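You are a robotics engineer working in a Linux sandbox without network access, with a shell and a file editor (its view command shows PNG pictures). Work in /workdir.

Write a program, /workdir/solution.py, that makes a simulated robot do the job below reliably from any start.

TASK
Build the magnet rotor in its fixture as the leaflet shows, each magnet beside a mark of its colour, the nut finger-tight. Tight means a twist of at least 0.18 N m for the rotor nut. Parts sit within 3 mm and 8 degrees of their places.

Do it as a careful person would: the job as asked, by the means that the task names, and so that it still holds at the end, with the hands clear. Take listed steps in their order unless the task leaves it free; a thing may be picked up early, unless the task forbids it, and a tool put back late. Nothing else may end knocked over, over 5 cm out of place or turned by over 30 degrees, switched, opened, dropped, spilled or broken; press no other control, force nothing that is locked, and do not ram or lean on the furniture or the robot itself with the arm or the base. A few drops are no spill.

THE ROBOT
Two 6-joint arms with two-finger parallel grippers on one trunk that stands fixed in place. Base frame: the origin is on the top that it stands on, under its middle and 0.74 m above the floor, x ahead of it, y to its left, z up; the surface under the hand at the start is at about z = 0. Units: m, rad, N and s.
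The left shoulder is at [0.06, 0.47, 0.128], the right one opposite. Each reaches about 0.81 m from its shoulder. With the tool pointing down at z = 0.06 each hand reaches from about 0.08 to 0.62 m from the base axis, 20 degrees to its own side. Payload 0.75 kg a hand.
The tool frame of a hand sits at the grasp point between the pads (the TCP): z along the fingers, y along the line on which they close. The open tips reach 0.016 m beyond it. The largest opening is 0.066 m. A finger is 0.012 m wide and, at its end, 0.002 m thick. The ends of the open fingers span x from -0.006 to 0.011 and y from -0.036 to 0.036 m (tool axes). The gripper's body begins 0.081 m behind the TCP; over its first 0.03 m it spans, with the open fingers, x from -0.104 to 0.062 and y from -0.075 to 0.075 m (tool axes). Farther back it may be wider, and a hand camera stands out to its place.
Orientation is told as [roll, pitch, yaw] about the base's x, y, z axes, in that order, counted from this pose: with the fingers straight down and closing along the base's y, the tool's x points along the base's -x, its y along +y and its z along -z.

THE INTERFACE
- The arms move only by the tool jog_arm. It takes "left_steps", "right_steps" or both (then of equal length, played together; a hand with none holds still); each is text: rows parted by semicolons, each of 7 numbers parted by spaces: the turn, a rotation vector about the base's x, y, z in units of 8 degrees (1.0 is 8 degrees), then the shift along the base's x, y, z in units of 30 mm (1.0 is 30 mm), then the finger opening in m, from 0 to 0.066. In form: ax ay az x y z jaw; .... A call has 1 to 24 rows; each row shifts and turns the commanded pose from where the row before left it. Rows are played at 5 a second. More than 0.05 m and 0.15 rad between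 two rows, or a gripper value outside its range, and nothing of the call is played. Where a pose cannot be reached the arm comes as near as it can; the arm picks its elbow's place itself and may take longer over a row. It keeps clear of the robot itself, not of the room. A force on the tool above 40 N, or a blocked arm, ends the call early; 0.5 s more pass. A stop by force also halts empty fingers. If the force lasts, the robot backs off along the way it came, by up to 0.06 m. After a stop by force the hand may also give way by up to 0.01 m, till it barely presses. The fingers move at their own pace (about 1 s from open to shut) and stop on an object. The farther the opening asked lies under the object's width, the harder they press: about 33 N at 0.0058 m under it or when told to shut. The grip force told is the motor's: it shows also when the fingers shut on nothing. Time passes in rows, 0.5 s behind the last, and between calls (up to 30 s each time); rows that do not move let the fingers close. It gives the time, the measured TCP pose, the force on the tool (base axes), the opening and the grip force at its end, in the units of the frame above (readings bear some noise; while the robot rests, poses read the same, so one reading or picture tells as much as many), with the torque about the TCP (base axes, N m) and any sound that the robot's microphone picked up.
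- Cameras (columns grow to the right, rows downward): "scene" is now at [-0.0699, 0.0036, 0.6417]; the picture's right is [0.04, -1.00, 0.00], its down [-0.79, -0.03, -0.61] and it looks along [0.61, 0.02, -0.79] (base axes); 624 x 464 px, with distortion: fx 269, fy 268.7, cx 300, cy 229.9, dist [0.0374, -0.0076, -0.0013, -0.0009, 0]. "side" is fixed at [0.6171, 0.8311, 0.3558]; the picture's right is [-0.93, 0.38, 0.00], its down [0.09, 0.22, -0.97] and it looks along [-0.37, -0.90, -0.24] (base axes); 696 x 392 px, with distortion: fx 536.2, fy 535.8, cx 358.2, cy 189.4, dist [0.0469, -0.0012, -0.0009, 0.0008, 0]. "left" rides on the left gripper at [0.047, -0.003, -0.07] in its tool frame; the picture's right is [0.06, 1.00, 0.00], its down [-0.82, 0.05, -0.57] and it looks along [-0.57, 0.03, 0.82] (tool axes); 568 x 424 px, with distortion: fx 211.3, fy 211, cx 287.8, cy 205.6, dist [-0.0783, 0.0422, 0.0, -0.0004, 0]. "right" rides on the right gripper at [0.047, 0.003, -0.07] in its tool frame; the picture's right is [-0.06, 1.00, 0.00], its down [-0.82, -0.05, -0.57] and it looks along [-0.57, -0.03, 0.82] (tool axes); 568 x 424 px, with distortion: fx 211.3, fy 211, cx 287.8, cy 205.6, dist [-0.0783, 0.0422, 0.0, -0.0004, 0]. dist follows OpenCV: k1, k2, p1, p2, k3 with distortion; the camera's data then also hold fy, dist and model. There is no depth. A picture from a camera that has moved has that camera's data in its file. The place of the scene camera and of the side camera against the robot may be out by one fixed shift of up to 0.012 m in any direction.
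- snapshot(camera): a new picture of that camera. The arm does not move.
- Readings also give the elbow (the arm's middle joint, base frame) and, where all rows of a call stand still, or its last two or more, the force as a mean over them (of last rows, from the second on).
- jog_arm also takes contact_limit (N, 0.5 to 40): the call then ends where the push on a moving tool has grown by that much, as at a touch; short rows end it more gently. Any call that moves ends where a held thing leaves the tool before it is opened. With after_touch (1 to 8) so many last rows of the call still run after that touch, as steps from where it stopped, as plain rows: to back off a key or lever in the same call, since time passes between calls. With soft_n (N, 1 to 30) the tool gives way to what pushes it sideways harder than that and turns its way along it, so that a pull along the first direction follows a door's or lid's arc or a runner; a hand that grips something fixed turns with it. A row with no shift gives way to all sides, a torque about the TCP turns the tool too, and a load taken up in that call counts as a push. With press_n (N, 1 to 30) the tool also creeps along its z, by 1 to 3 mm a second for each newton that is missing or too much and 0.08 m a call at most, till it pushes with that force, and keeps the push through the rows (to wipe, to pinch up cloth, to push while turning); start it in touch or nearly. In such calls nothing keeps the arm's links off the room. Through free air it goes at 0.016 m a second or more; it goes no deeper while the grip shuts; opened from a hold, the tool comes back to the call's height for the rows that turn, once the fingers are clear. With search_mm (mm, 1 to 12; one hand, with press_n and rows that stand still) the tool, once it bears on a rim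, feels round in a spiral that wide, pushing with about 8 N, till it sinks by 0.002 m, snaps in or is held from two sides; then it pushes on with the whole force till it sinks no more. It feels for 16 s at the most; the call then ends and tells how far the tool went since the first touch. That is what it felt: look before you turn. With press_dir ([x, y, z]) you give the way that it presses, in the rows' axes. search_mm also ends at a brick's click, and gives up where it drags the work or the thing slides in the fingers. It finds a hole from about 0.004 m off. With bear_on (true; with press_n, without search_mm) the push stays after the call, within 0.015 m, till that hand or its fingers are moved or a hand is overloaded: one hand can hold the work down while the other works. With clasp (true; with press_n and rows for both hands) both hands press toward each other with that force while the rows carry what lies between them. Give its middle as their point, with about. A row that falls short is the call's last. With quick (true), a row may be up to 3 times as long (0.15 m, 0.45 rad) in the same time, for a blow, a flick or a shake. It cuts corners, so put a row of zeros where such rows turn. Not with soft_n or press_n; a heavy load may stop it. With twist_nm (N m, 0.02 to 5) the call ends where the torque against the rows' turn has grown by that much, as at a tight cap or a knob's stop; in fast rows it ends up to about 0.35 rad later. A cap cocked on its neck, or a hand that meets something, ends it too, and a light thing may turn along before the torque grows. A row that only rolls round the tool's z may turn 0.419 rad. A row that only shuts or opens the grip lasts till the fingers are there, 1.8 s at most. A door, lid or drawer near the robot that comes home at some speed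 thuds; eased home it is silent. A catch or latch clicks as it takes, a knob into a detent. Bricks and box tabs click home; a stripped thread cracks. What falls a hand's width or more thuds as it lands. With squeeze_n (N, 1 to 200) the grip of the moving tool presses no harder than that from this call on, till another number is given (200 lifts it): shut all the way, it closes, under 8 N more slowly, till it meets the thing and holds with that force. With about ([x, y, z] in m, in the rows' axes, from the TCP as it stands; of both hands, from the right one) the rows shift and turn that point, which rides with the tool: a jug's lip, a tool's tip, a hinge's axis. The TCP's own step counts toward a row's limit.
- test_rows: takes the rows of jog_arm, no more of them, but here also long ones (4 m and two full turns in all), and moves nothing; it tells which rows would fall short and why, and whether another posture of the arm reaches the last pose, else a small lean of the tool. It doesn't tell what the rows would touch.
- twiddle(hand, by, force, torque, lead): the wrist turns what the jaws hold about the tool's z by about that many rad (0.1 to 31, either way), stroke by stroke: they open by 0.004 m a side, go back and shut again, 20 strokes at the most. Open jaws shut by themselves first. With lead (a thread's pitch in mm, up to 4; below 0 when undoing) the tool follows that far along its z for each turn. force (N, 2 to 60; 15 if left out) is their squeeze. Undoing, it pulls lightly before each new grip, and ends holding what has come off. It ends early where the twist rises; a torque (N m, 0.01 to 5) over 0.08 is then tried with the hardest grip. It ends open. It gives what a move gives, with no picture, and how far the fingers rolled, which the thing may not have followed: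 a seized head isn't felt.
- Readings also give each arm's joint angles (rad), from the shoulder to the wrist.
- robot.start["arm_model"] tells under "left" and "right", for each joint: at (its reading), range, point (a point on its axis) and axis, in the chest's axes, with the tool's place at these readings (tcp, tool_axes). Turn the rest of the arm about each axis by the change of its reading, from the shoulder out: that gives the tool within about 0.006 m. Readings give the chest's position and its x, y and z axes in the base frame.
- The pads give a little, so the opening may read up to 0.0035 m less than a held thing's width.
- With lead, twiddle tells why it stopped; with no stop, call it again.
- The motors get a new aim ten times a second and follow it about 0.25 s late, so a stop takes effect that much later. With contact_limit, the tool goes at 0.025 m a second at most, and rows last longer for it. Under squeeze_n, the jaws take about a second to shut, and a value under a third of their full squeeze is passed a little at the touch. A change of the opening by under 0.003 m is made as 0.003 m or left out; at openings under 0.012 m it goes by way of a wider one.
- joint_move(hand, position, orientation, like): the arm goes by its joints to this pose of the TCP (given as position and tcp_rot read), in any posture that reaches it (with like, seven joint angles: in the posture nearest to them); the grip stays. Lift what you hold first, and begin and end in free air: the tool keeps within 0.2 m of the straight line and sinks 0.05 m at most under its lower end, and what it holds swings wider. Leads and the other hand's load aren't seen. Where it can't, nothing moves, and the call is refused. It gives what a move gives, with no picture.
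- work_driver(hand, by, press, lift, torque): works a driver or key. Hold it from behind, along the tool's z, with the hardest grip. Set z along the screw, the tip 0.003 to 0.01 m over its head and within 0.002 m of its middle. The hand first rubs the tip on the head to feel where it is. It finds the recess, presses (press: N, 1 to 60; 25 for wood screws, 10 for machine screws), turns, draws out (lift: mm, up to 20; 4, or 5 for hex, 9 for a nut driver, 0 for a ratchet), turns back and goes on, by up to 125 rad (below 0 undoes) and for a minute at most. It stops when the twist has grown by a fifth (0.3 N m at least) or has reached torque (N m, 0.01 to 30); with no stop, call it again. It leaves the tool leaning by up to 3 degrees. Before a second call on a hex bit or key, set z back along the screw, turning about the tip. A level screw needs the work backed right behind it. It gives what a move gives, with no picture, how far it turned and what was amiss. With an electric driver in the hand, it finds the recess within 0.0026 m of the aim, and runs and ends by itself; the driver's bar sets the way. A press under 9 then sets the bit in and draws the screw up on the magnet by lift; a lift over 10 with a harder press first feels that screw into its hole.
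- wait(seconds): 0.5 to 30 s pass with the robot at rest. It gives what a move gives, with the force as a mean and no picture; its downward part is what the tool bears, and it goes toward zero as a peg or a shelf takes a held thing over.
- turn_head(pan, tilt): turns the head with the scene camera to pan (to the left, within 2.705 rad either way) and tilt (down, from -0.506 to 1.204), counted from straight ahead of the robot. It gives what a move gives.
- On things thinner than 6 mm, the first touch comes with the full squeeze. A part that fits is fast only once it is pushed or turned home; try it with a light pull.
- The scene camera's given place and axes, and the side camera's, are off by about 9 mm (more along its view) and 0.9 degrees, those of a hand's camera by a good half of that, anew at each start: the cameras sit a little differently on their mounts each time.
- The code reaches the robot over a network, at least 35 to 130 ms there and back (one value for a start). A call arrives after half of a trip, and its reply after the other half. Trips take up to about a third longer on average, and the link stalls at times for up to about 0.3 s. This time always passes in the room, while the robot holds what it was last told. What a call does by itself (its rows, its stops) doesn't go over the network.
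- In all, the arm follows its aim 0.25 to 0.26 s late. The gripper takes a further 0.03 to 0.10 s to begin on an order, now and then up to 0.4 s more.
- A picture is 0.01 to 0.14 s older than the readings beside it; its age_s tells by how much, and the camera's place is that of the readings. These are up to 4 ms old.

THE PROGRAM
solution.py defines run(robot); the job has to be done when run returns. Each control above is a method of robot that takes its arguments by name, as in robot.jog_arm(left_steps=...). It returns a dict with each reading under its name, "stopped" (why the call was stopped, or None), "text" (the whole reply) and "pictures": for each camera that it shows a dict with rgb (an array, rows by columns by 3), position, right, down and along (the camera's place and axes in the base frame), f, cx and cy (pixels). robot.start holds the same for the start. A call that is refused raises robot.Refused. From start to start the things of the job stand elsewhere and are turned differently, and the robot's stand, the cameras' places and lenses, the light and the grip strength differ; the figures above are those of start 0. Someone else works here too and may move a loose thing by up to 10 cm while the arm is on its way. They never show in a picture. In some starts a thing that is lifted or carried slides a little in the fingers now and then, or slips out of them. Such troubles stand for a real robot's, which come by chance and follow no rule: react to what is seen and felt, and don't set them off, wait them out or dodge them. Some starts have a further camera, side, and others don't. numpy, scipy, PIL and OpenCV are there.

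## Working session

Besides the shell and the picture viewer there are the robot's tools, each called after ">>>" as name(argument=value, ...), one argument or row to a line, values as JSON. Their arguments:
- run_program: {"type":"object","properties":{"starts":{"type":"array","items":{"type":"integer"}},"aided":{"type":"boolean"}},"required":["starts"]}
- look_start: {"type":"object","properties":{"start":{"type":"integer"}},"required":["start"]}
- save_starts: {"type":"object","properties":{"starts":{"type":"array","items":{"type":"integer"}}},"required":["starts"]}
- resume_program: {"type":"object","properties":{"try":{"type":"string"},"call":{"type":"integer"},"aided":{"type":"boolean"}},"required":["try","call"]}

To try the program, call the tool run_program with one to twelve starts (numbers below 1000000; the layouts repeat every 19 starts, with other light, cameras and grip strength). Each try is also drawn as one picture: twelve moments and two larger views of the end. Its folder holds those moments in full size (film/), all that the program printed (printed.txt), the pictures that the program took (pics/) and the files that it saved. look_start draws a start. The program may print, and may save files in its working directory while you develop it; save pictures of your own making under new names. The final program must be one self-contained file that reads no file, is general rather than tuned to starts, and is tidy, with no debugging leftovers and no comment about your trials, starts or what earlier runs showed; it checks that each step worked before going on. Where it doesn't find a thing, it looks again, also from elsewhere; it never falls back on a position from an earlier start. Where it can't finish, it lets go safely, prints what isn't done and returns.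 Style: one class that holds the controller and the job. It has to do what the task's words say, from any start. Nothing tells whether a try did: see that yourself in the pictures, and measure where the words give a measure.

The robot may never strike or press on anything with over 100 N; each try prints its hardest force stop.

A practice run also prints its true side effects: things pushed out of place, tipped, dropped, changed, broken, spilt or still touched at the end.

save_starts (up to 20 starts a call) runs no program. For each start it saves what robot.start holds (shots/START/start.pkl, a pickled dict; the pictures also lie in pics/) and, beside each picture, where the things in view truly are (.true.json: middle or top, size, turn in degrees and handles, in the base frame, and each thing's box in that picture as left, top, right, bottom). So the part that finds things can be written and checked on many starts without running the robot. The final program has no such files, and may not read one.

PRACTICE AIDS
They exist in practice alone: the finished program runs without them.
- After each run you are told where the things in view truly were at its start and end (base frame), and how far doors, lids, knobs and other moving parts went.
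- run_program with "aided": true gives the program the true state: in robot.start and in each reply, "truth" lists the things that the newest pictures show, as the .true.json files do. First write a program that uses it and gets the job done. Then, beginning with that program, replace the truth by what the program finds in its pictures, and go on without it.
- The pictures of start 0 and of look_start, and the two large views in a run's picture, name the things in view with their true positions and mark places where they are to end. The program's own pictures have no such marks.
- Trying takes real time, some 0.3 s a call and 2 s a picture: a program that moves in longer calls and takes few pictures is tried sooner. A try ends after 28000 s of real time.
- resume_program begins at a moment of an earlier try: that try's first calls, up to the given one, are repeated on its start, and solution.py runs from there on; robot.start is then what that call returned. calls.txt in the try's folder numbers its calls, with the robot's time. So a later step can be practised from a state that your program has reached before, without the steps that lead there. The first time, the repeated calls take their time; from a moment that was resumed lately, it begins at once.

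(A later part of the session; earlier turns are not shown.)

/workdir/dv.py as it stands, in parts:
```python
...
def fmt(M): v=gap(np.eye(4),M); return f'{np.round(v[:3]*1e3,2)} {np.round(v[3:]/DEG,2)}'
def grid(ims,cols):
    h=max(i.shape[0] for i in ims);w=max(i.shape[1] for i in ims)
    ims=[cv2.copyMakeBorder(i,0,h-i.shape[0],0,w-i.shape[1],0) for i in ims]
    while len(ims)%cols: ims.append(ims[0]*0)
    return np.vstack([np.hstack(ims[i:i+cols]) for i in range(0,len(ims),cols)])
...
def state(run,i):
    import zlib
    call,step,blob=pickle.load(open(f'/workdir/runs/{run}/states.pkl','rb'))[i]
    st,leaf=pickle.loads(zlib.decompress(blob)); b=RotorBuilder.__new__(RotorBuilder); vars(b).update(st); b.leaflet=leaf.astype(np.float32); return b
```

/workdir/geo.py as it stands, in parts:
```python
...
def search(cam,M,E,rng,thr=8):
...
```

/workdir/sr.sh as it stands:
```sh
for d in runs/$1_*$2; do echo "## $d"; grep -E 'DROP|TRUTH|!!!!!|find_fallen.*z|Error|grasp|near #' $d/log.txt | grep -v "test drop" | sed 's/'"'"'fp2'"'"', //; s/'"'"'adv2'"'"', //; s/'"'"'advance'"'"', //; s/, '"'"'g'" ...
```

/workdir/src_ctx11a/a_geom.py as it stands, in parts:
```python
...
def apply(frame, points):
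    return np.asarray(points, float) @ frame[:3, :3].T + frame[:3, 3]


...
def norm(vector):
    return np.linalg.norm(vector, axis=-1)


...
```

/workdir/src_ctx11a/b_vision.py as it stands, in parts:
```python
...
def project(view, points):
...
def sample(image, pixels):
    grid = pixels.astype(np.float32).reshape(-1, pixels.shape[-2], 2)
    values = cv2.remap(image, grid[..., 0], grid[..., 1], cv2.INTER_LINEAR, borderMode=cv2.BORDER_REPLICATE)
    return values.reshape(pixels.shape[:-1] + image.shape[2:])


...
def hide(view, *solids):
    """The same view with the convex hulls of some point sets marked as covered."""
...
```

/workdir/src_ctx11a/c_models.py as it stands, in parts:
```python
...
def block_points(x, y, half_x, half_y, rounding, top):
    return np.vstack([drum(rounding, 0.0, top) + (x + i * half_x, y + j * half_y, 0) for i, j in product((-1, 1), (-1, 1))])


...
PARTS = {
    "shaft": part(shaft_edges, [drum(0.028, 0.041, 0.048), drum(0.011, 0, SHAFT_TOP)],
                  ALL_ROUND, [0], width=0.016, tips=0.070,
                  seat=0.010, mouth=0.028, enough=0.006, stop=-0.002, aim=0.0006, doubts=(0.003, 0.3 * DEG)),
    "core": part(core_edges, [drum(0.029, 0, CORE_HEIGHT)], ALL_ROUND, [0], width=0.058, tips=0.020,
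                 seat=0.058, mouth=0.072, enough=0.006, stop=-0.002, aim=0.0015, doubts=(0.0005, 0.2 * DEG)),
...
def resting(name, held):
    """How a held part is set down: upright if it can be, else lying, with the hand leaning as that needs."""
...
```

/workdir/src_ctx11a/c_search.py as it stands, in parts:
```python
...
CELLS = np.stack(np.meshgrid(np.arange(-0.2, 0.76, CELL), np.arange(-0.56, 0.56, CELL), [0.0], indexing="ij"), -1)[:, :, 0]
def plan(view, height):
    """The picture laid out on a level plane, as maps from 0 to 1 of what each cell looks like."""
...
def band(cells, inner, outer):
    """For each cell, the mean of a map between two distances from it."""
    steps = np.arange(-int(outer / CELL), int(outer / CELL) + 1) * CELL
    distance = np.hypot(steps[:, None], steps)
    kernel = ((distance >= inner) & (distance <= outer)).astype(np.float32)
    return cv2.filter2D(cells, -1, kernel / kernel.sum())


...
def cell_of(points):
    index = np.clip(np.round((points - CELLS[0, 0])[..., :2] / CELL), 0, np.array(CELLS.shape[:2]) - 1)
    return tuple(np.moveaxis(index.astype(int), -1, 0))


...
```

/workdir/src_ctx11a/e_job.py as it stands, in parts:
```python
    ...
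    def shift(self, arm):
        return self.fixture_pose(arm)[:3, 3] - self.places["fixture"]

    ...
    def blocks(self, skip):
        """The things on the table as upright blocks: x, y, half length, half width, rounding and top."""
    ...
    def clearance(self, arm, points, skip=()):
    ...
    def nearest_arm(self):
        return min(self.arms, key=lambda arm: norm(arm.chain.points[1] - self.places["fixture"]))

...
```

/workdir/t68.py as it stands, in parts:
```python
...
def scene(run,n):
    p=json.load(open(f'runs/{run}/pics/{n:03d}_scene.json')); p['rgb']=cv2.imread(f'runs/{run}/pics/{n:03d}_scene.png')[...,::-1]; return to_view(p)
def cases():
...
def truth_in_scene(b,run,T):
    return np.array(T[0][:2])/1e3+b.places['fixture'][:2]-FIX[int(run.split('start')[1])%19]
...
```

```bash
cd /workdir && cat > t69.py <<'EOF'
from t68 import *
ims=[]
for run,idx,name,n,T in cases():
    if (run,name) in (('054_start120','shaft'),('060_start128','ring'),('060_start130','nut'),('054_start122','nut'),('054_start122','blue'),('060_start127','core')):
        b=state(run,idx); b.places.pop(name,None); v=scene(run,n); t=truth_in_scene(b,run,T)
        h=hide(v,*(block_points(*k) for k in b.blocks([name])))
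        top=plan(h,.015); rgb=sample(v.image,project(v,CELLS+.015*Z))[...,::-1].astype(np.uint8)
        large=band((band(top.thing,0,.035)>.85).astype(np.float32),0,.05)>.001
        m=np.dstack([top.thing*255,top.thing*255*~large,top.thing*255*~large]).astype(np.uint8)
        c=cell_of(np.r_[t,0]); rgb=np.ascontiguousarray(rgb)
        for im in (rgb,m): cv2.circle(im,(int(c[1]),int(c[0])),22,(0,0,255),1)
        ims+= [cv2.resize(im[::-1,::-1],None,fx=.75,fy=.75,interpolation=cv2.INTER_AREA) for im in (rgb,m)]
cv2.imwrite('v/a.png',grid(ims,4))
EOF
python t69.py
```

```text
(no output)
```

View /workdir/v/a.png

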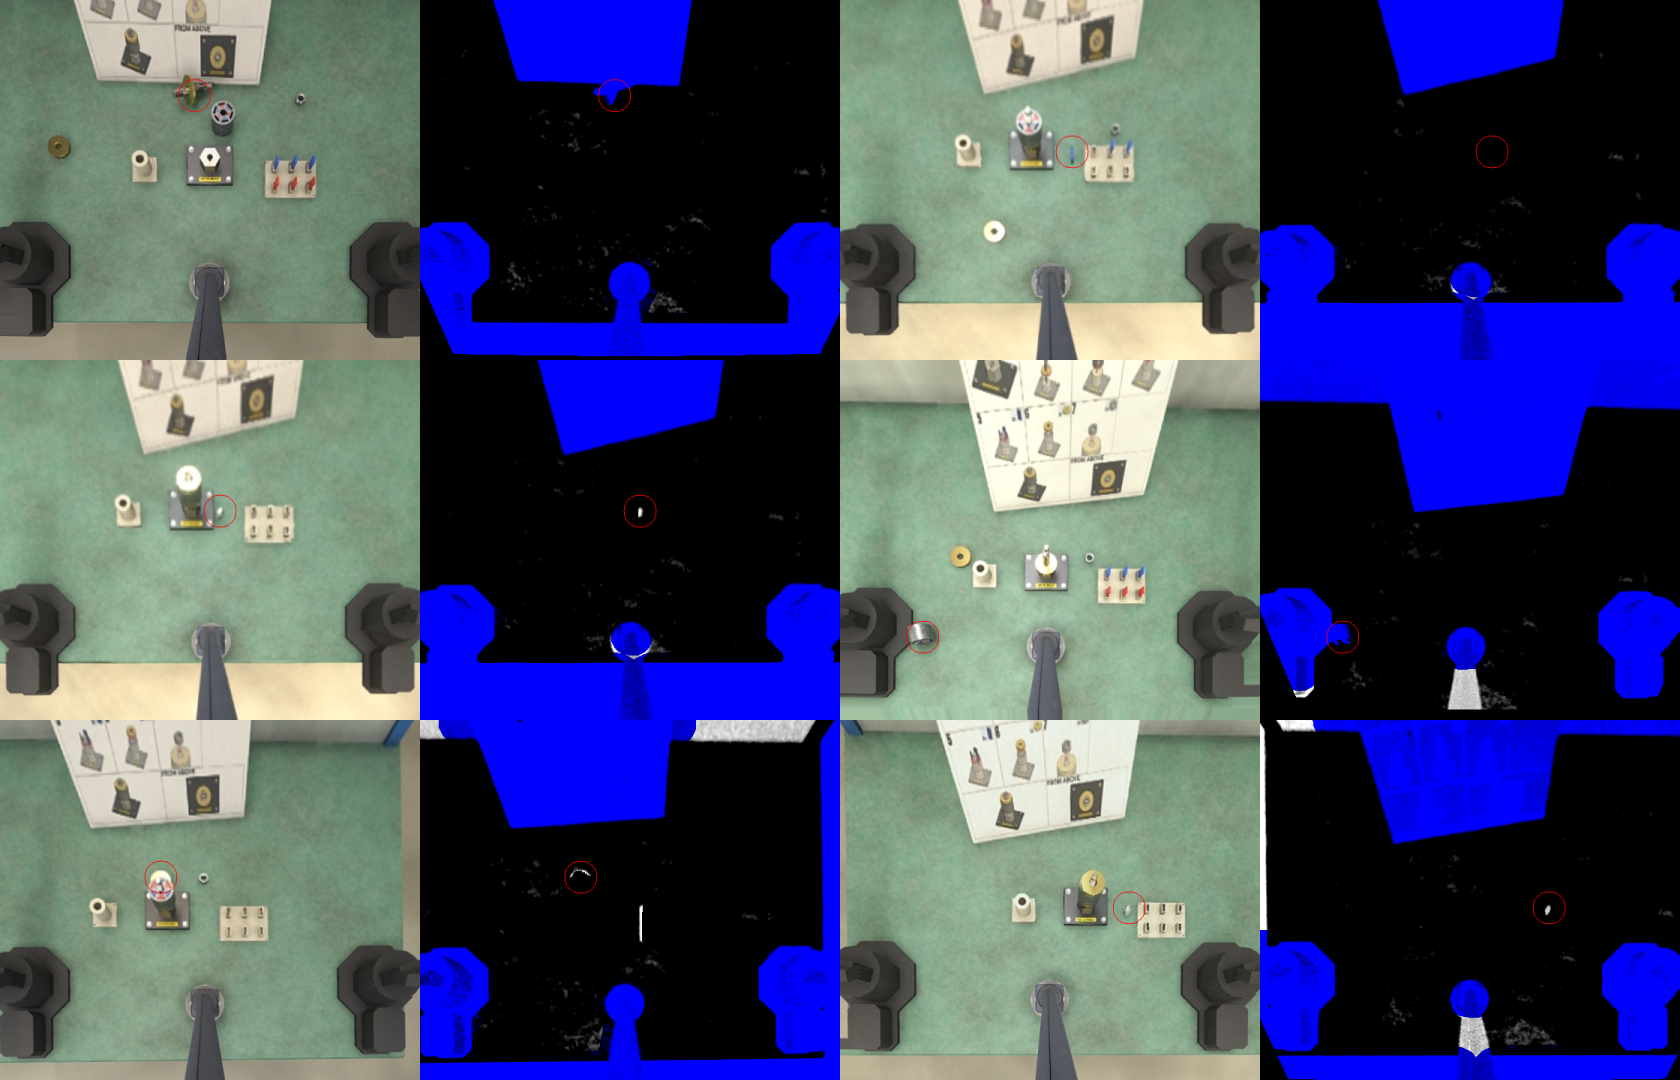

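```bash
cd /workdir && awk '/DROP core/{exit} /DROP shaft/{f=1} f' runs/060_start129/log.txt | grep -v -E "stops so far: [0-9], the hardest at 48 N$|travel miss|plan_pick|sink" | sed "s/fixture.*stand\[[0-9 -]*\]//; s/'fp2', 'advance', //; s/ core\[.*//; s/ was stopped: stopped in//; s/(the readings.*measured one//" | cut -c1-175 | head -90; cat > t70.py <<'EOF'
from dv import *
b=state('060_start131',2); arm=b.arms[1]; name=arm.load
rest=resting(name,arm.held); print(fmt(rest),fmt(arm.held))
radius=norm(apply(rest,np.vstack(PARTS[name].solids))[:,:2]).max(); print(radius)
spots=[np.array([x,y,0.]) for x in np.arange(.06,.46,.02) for y in np.arange(-.36,.37,.02)]
rooms=np.array([b.clearance(arm,(s+b.shift(arm))[None]+.003*Z,(name,))-radius for s in spots])
spans=np.array([max(norm((s-o.chain.points[1])[:2]) for o in (arm,b.nearest_arm())) for s in spots])
print(b.nearest_arm().side,[(np.round(s[:2],2).tolist(),round(r,3),round(p,2)) for s,r,p in zip(spots,rooms,spans) if r>0 and p<.62 and s[1]>-.1])
EOF
python t70.py
```

```text
   DROP shaft [133. 268.  50.]
   TRUTH dropped [([243, 195, 23], 109.0, 107)]
!!!!! test drop ['mount', 'tr2']
===== shaft None [1]
81 survey  shaft[238 192]
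88 sight #15 l shaft_edges q0.42 NONE [219.  192.6  -7.2] [-2.8  3.2  0. ]
88 find_fallen #16 shaft [194. 190.  31.] z[ 0.94  0.12 -0.32] y[-0.13  0.99 -0.02]
122 near #17 q0.59 [-3.4  0.4  4.6] [ 0.1 -1.1 -0.1] z[ 0.95  0.11 -0.3 ] floor -10.5 lean 0 j[0.9  0.05 2.01 0.04 1.06 1.03]
124 near #18 q0.57 [-0.1 -0.1  0.9] [-0.  -0.  -0.1] z[ 0.95  0.11 -0.3 ] floor -9.6 lean 0 j[0.92 0.07 2.05 0.03 1.01 1.05]
137 grasp w15.3
139 held #19 shaft q0.07 w15.3 [0. 0. 0.] [0. 0. 0.]
148 held #20 shaft q0.00 w15.3 [0. 0. 0.] [0. 0. 0.]
150 held #21 shaft q0.00 w15.3 [0. 0. 0.] [0. 0. 0.]
   TEXT 168.6 stops so far: 1, the hardest at 48 N | stopped in row 2 (left hand): the force on the tool passed its limit at 48 N 
===== shaft None [2]
181 held #22 shaft q0.00 w12.4 [0. 0. 0.] [0. 0. 0.]
183 held #23 shaft q0.00 w12.4 [0. 0. 0.] [0. 0. 0.]
   TRUTH held; believed z [ 0.723  0.629 -0.287] [([159, 323, 24], 137.0, 105)]
   TRUTH released [([167, 324, 23], 139.0, 107)]
207 put_down {'core': array([244., 130.]), 'ring': array([268., 334.]), 'nut': array([178.,  26.]), 'shaft': array([117., 281.])}
215 survey  shaft[156 298]
   jump [ 0.  -0.5 -1.  -0.3  1.3  0. ] now [ 0.1  0.4 -1.4 -2.5  1.4 -0.2] [114.  50.]
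222 sight #24 l shaft_edges q0.54 [ 1.9  1.5 -1.9] [-0.   0.   0.1]
227 sight #25 l shaft_edges q0.31 NONE [159.5 305.2  -3.5] [-3.7 -0.8  0. ]
!!!!! the shaft is no longer where it was ['fetch', 'pick_loose', 'g', 'find_key']
===== shaft None [3]
238 survey  shaft[156 298]
245 sight #26 l shaft_edges q0.36 NONE [156.3 305.7  -0.4] [ 0.8  0.9 40. ]
245 find_fallen #27 shaft [137. 284.  43.] z[ 0.6   0.74 -0.3 ] y[-0.78  0.63  0.01]
284 near #28 q0.68 [-2.8  0.8  0.4] [ 0.4 -0.3  0.1] z[ 0.6   0.74 -0.3 ] floor -2.4 lean 45 j[ 0.06 -0.22  2.55  0.67  1.37 -2.48]
286 near #29 q0.74 [ 0.6 -0.3  0.3] [-0.3  0.2 -0.1] z[ 0.6   0.74 -0.3 ] floor -2.9 lean 45 j[ 0.06 -0.18  2.59  0.68  1.3  -2.53]
===== shaft None [4]
306 survey  shaft[156 298]
   jump [ 0.   1.  -1.3 -4.3  5.6  0.1] now [ 0.1  1.4 -2.7 -6.8  7.  -0.1] [114.  50.]
313 sight #30 l shaft_edges q0.51 [36.3 18.9  0.7] [-0.1  0.1 -0.3]
318 sight #31 l shaft_edges q0.37 NONE [147.8 342.5 -29.8] [ 1.6  2.3 40. ]
318 find_fallen #32 shaft [144. 320.  34.] z[ 0.62  0.74 -0.26] y[-0.76  0.65 -0.  ]
356 near #33 q0.42 [-32.4 -14.9  16.8] [ 0.1 -1.  -2.5] z[ 0.66  0.71 -0.25] floor 10.1 lean 51 j[ 0.12  0.03  2.36  0.5   1.47 -2.25]
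358 near #34 q0.66 [ 7.6 -0.3  2.7] [-3.1  3.1  0.8] z[ 0.63  0.7  -0.32] floor 4.4 lean 51 j[ 0.22 -0.04  2.45  0.55  1.42 -2.23]
375 grasp w15.1
377 held #35 shaft q0.10 w15.1 [0. 0. 0.] [0. 0. 0.]
386 held #36 shaft q0.00 w15.1 [0. 0. 0.] [0. 0. 0.]
388 held #37 shaft q0.14 w15.1 [0. 0. 0.] [0. 0. 0.]
   TRUTH held; believed z [0.018 0.021 1.   ] [([173, 310, 60], -54.0, 6)]
   TRUTH released [([46, 323, 23], 142.0, 107)]
399 put_down {'core': array([244., 130.]), 'ring': array([268., 334.]), 'nut': array([178.,  26.]), 'shaft': array([158., 315.])}
406 survey  shaft[ 64 356]
417 sight #38 l shaft_edges q0.37 NONE [ 73.9 338.4  -4.8] [  -0.5   -7.  -161.6]
417 find_fallen #39 shaft [125. 373.  -3.] z[-0.75 -0.63 -0.19] y[ 0.64 -0.77 -0.  ]
   TEXT 455.9 stops so far: 2, the hardest at 48 N | stopped in row 8 (left hand): the force on the tool passed its limit at 48 N 
!!!!! the left arm row 8 (left hand): the force on the tool passed its limit at 48 N  ['fetch', 'pick_loose', 'rs2', 'rescue', 'settle', 'glide', 'play']
===== shaft None [5]
469 survey  shaft[ 64 358]
480 sight #40 l shaft_edges q0.35 NONE [ 80.2 359.3  -0.8] [   3.9   -2.4 -161.9]
480 find_fallen #41 shaft [110. 386.  62.] z[-0.7  -0.58 -0.41] y[ 0.64 -0.77 -0.  ]
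!!!!! the left arm was stopped: it came too near the robot's body ['fetch', 'pick_loose', 'rs2', 'rescue', 'settle', 'glide', 'play']
===== shaft None [6]
528 survey  shaft[ 62 356]
539 sight #42 l shaft_edges q0.34 NONE [ 79.3 360.8 -12.7] [  -4.5   -0.8 -161.7]
539 find_fallen #43 shaft [110. 382.  60.] z[-0.72 -0.57 -0.4 ] y[ 0.61 -0.79  0.05]
575 near #44 q0.68 [-8.6 -3.4 -3.3] [-0.3  1.5 -1.7] z[-0.74 -0.55 -0.38] floor 1.8 lean 22 j[ 1.33 -0.44  2.53  0.31  1.3  -1.02]
577 near #45 q0.64 [-0.9 -5.3 -0.3] [-0.3  0.5 -0.3] z[-0.75 -0.55 -0.37] floor 2.6 lean 24 j[ 1.4  -0.36  2.56  0.33  1.2  -1.02]
590 grasp w15.4
592 held #46 shaft q0.07 w15.3 [0. 0. 0.] [0. 0. 0.]
608 held #47 shaft q0.00 w15.1 [0. 0. 0.] [0. 0. 0.]
610 held #48 shaft q0.00 w15.1 [0. 0. 0.] [0. 0. 0.]
   TRUTH held; believed z [ 0.817  0.494 -0.297] [([163, 309, 23], -62.0, 107)]
   TRUTH released [([225, 280, 23], 168.0, 107)]
624 put_down {'core': array([244., 130.]), 'ring': array([268., 334.]), 'nut': array([178.,  26.]), 'shaft': array([112., 287.])}
634 near #49 q0.16 [ 4.7 -2.6 14.6] [-2.7  3.9  2.1] z[ 0.78  0.51 -0.37] floor 5.1 lean 45 j[ 0.25 -0.14  2.45  0.65  1.35 -2.57]
!!!!! the fallen shaft is no longer where it was ['fetch', 'pick_loose', 'rs2', 'rescue']
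===== shaft None [7]
646 survey  shaft[234 262]
   jump [-0.   1.8  1.1  0.6 -2.6 -0. ] now [ 0.1  3.2 -1.6 -6.2  4.4 -0.1] [114.  50.]
654 sight #50 l shaft_edges q0.52 [11.2  5.6  0.6] [ 0.  -0.   0.2]
659 sight #51 l shaft_edges q0.30 NONE [234.5 272.4  -4.8] [-4.7 -0.4  0.4]
!!!!! the shaft is no longer where it was ['fetch', 'pick_loose', 'g', 'find_key']
===== shaft None [8]
671 survey  shaft[234 262]
679 sight #52 l shaft_edges q0.38 NONE [236.6 280.7   2.5] [-2.4 -1.5 57.8]
679 find_fallen #53 shaft [234. 259.  29.] z[-0.04  0.98 -0.19] y[-1.   -0.04  0.01]
713 near #54 q0.47 [12.8 -1.6 -3. ] [-5.1 -0.1  0.3] z[-0.04  0.96 -0.28] floor -17.8 lean 30 j[ 1.02  0.02  2.06 -0.14  1.42  2.7 ]
715 near #55 q0.48 [-3.5 -4.   5.2] [0.2 0.  0.1] z[-0.04  0.96 -0.27] floor -12.3 lean 30 j[ 0.99  0.1   2.06 -0.15  1.34  2.71]
728 grasp w16.2
730 held #56 shaft q0.00 w16.2 [0. 0. 0.] [0. 0. 0.]
742 held #57 shaft q0.00 w16.2 [0. 0. 0.] [0. 0. 0.]
744 held #58 shaft q0.00 w16.2 [0. 0. 0.] [0. 0. 0.]
   TRUTH held; believed z [-0.802 -0.529 -0.276] [([179, 311, 23], -62.0, 107)]
   TRUTH released [([180, 305, 23], -61.0, 107)]
768 put_down {'core': array([244., 130.]), 'ring': array([268., 334.]), 'nut': array([178.,  26.]), 'shaft': array([208., 349.])}
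[-57.31  -0.08  45.86] [ -0.65 107.22  -0.37] [ 78.09  -0.   -13.33] [  0.34 -72.78  -0.6 ]
0.06054468958145235
right []
```

```bash
cd /workdir && python - <<'EOF'
import glob,re,numpy as np
first=[];rest=[]
for f in sorted(glob.glob('runs/0[3-6]*/log.txt')):
    L=open(f).read().split('\n'); prev=''
    for l in L:
        if ' sight #' in l and 'shaft_edges' in l:
            q=float(re.search(r' q([0-9.]+)',l).group(1))
            if 'NONE' not in l: (first if 'shaft_edges' not in prev else rest).append((q,f.split('/')[1],l.split()[2]))
        if ' sight #' in l or '=====' in l: prev=l
print(len(first),sorted(first)[:16]); print(len(rest),sorted(rest)[:16])
EOF
sed -n 120,220p src/b_vision.py
```

```text
134 [(0.51, '054_start120', '#40'), (0.51, '060_start129', '#30'), (0.52, '030_start18', '#60'), (0.52, '049_start78', '#17'), (0.52, '060_start129', '#50'), (0.54, '054_start124', '#17'), (0.54, '060_start129', '#24'), (0.67, '045_start83', '#2'), (0.69, '037_start37', '#2'), (0.69, '060_start130', '#2'), (0.7, '054_start125', '#37'), (0.71, '032_start29', '#5'), (0.71, '035_start37', '#2'), (0.71, '054_start125', '#2'), (0.73, '053_start119', '#2'), (0.73, '054_start121', '#2')]
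1835 [(0.57, '035_start37', '#6'), (0.62, '045_start79', '#12'), (0.62, '046_start92', '#3'), (0.62, '054_start125', '#40'), (0.63, '054_start121', '#8'), (0.63, '054_start125', '#6'), (0.65, '054_start125', '#27'), (0.67, '056_start121', '#21'), (0.69, '053_start109', '#15'), (0.69, '054_start125', '#12'), (0.7, '043_start59', '#3'), (0.7, '054_start125', '#23'), (0.7, '060_start130', '#7'), (0.71, '054_start125', '#21'), (0.73, '039_start39', '#13'), (0.73, '053_start109', '#6')]
    return np.clip(((right - left) * edges[:, 6:]).sum(1), -8, 12) @ in_sight(view, pixels)


def best_turn(sightings, model, period=2 * np.pi):
    """The turn about a thing's own axis that its pictures support best, and the lead over any other."""
    angles = np.arange(0, period, 2 * DEG)
    scores = np.array([sum(support(view, frame @ turn(angle * Z), model) for view, frame in sightings)
                       for angle in angles])
    scores = (2 * scores + np.roll(scores, 1) + np.roll(scores, -1)) / 4
    best = angles[scores.argmax()]
    return best, scores.max() - scores[np.abs(wrap(angles - best, period)) > 20 * DEG].max()


def slide(view, model, guess, span):
    """Shifts a guess across the line of sight, by up to span pixels, to where its edges fit best."""
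    edges = model(apply(inverse(guess), view.pose[:3, 3]))
    pixels, out, _ = outline_pixels(view, guess, edges)
    smooth = cv2.GaussianBlur(view.image, (0, 0), 1.3)
    slopes = np.stack([cv2.Sobel(smooth, -1, *order) / 8 for order in ((1, 0), (0, 1))], -1)
    if view.hidden is not None:
        slopes[view.hidden > 0] = 0
    slopes = np.pad(slopes, ((2 * span, 2 * span), (2 * span, 2 * span), (0, 0), (0, 0)))
    votes = np.zeros((2 * span + 1, 2 * span + 1))
    for (column, row), normal, colour in zip(np.round(pixels).astype(int) + span, out, edges[:, 6:]):
        patch = slopes[max(row, 0):row + 2 * span + 1, max(column, 0):column + 2 * span + 1]
        if min(row, column) >= 0 and patch.shape[:2] == votes.shape:
            across = patch @ normal
            step = across @ colour if colour.any() else 0.3 * norm(across)
            votes += np.clip(step, -2, 5) - np.minimum(0.15 * norm(patch @ [normal[1], -normal[0]]), 2.5)
    row, column = np.unravel_index(votes.argmax(), votes.shape)
    centre = apply(guess, edges[:, :3].mean(0))
    sight = centre - view.pose[:3, 3]
    across = np.linalg.svd(sight[None])[2][1:]
    per_metre = (project(view, centre + 1e-4 * across) - project(view, centre)) / 1e-4
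    return pose(np.linalg.solve(per_metre.T, [column - span, row - span]) @ across) @ guess


def locate(view, model, guess, span):
    """The pose of a model that shows within span pixels of a guess, and the quality of that fit.

    The guess may be out by a shift across the view or along the table, by a turn of the camera, or by a tilt."""
    def starts():
        eye, slid = view.pose[:3, 3], slide(view, model, guess, span)
        ray = slid[:3, 3] - eye
        yield from (slid, guess, pose(eye) @ swing(guess[:3, 3] - eye, ray) @ pose(-eye) @ guess)
        yield slide(view, model, pose(ray * (guess[2, 3] - slid[2, 3]) / ray[2]) @ slid, 15)
        if best[1] < 0.7:
            yield from (slide(view, model, guess @ turn(3 * DEG * axis), span) for axis in (X, Y, -X, -Y))

    best = guess, 0.0
    for start in starts():
        rough, _ = fit(view, model, start, [0.015] * 3 + [0.05] * 3, (8, 5, 3))
        seen, quality = fit(view, model, rough, [0.01] * 3 + [0.03] * 3)
        if quality > best[1] + 0.03:
            best = seen, quality
        if best[1] > 0.85:
            break
    return best


# Edge models are rows of point, tangent and the colour step from the tangent's left to its right.
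ANY = (0.0, 0.0, 0.0)
TO_TABLE = (-1.0, 1.0, 0.0)
TO_BRIGHT = (0.2, 0.2, 0.2)
TO_DARK = (-0.2, -0.2, -0.2)
FROM_BRASS = (-0.9, 0.5, 0.3)
FROM_YELLOW = (-0.25, -0.25, 0.5)
FROM_COLOUR = {"red": (-0.5, 0.25, 0.25), "blue": (0.4, 0.1, -0.5)}


def line(start, end, count, step, trim=0.12):
    start, end = np.array(start, float), np.array(end, float)
    share = np.linspace(trim, 1 - trim, count)[:, None]
    return np.c_[start + share * (end - start), np.tile(np.r_[(end - start) / norm(end - start), step], (count, 1))]


def arc(radius, height, count, step, first=0.0, last=2 * np.pi):
    angle = first + (last - first) * (np.arange(count) + 0.5) / count
    cos, sin = np.cos(angle), np.sin(angle)
    return np.c_[radius * cos, radius * sin, np.full(count, height), -sin, cos, 0 * cos, np.tile(step, (count, 1))]


def oblong(x0, x1, half, height, counts, step, trim=0.15):
    corners = [(x0, -half, height), (x1, -half, height), (x1, half, height), (x0, half, height)]
    return np.vstack([line(corners[i], corners[(i + 1) % 4], counts[i % 2], step, trim) for i in range(4)])


def flanks(eye, radius, low, high, count, step):
    """The two lines along which an upright cylinder is seen to end."""
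    spread = np.arccos(min(radius / max(norm(eye[:2]), 1e-6), 1.0))
    right, left = (radius * bearing(heading(eye) + side * spread) for side in (1, -1))
    return np.vstack([line(right + low * Z, right + high * Z, count, step),
                      line(left + high * Z, left + low * Z, count, step)])


def moved(frame, edges):
    return np.c_[apply(frame, edges[:, :3]), edges[:, 3:6] @ frame[:3, :3].T, edges[:, 6:]]
```

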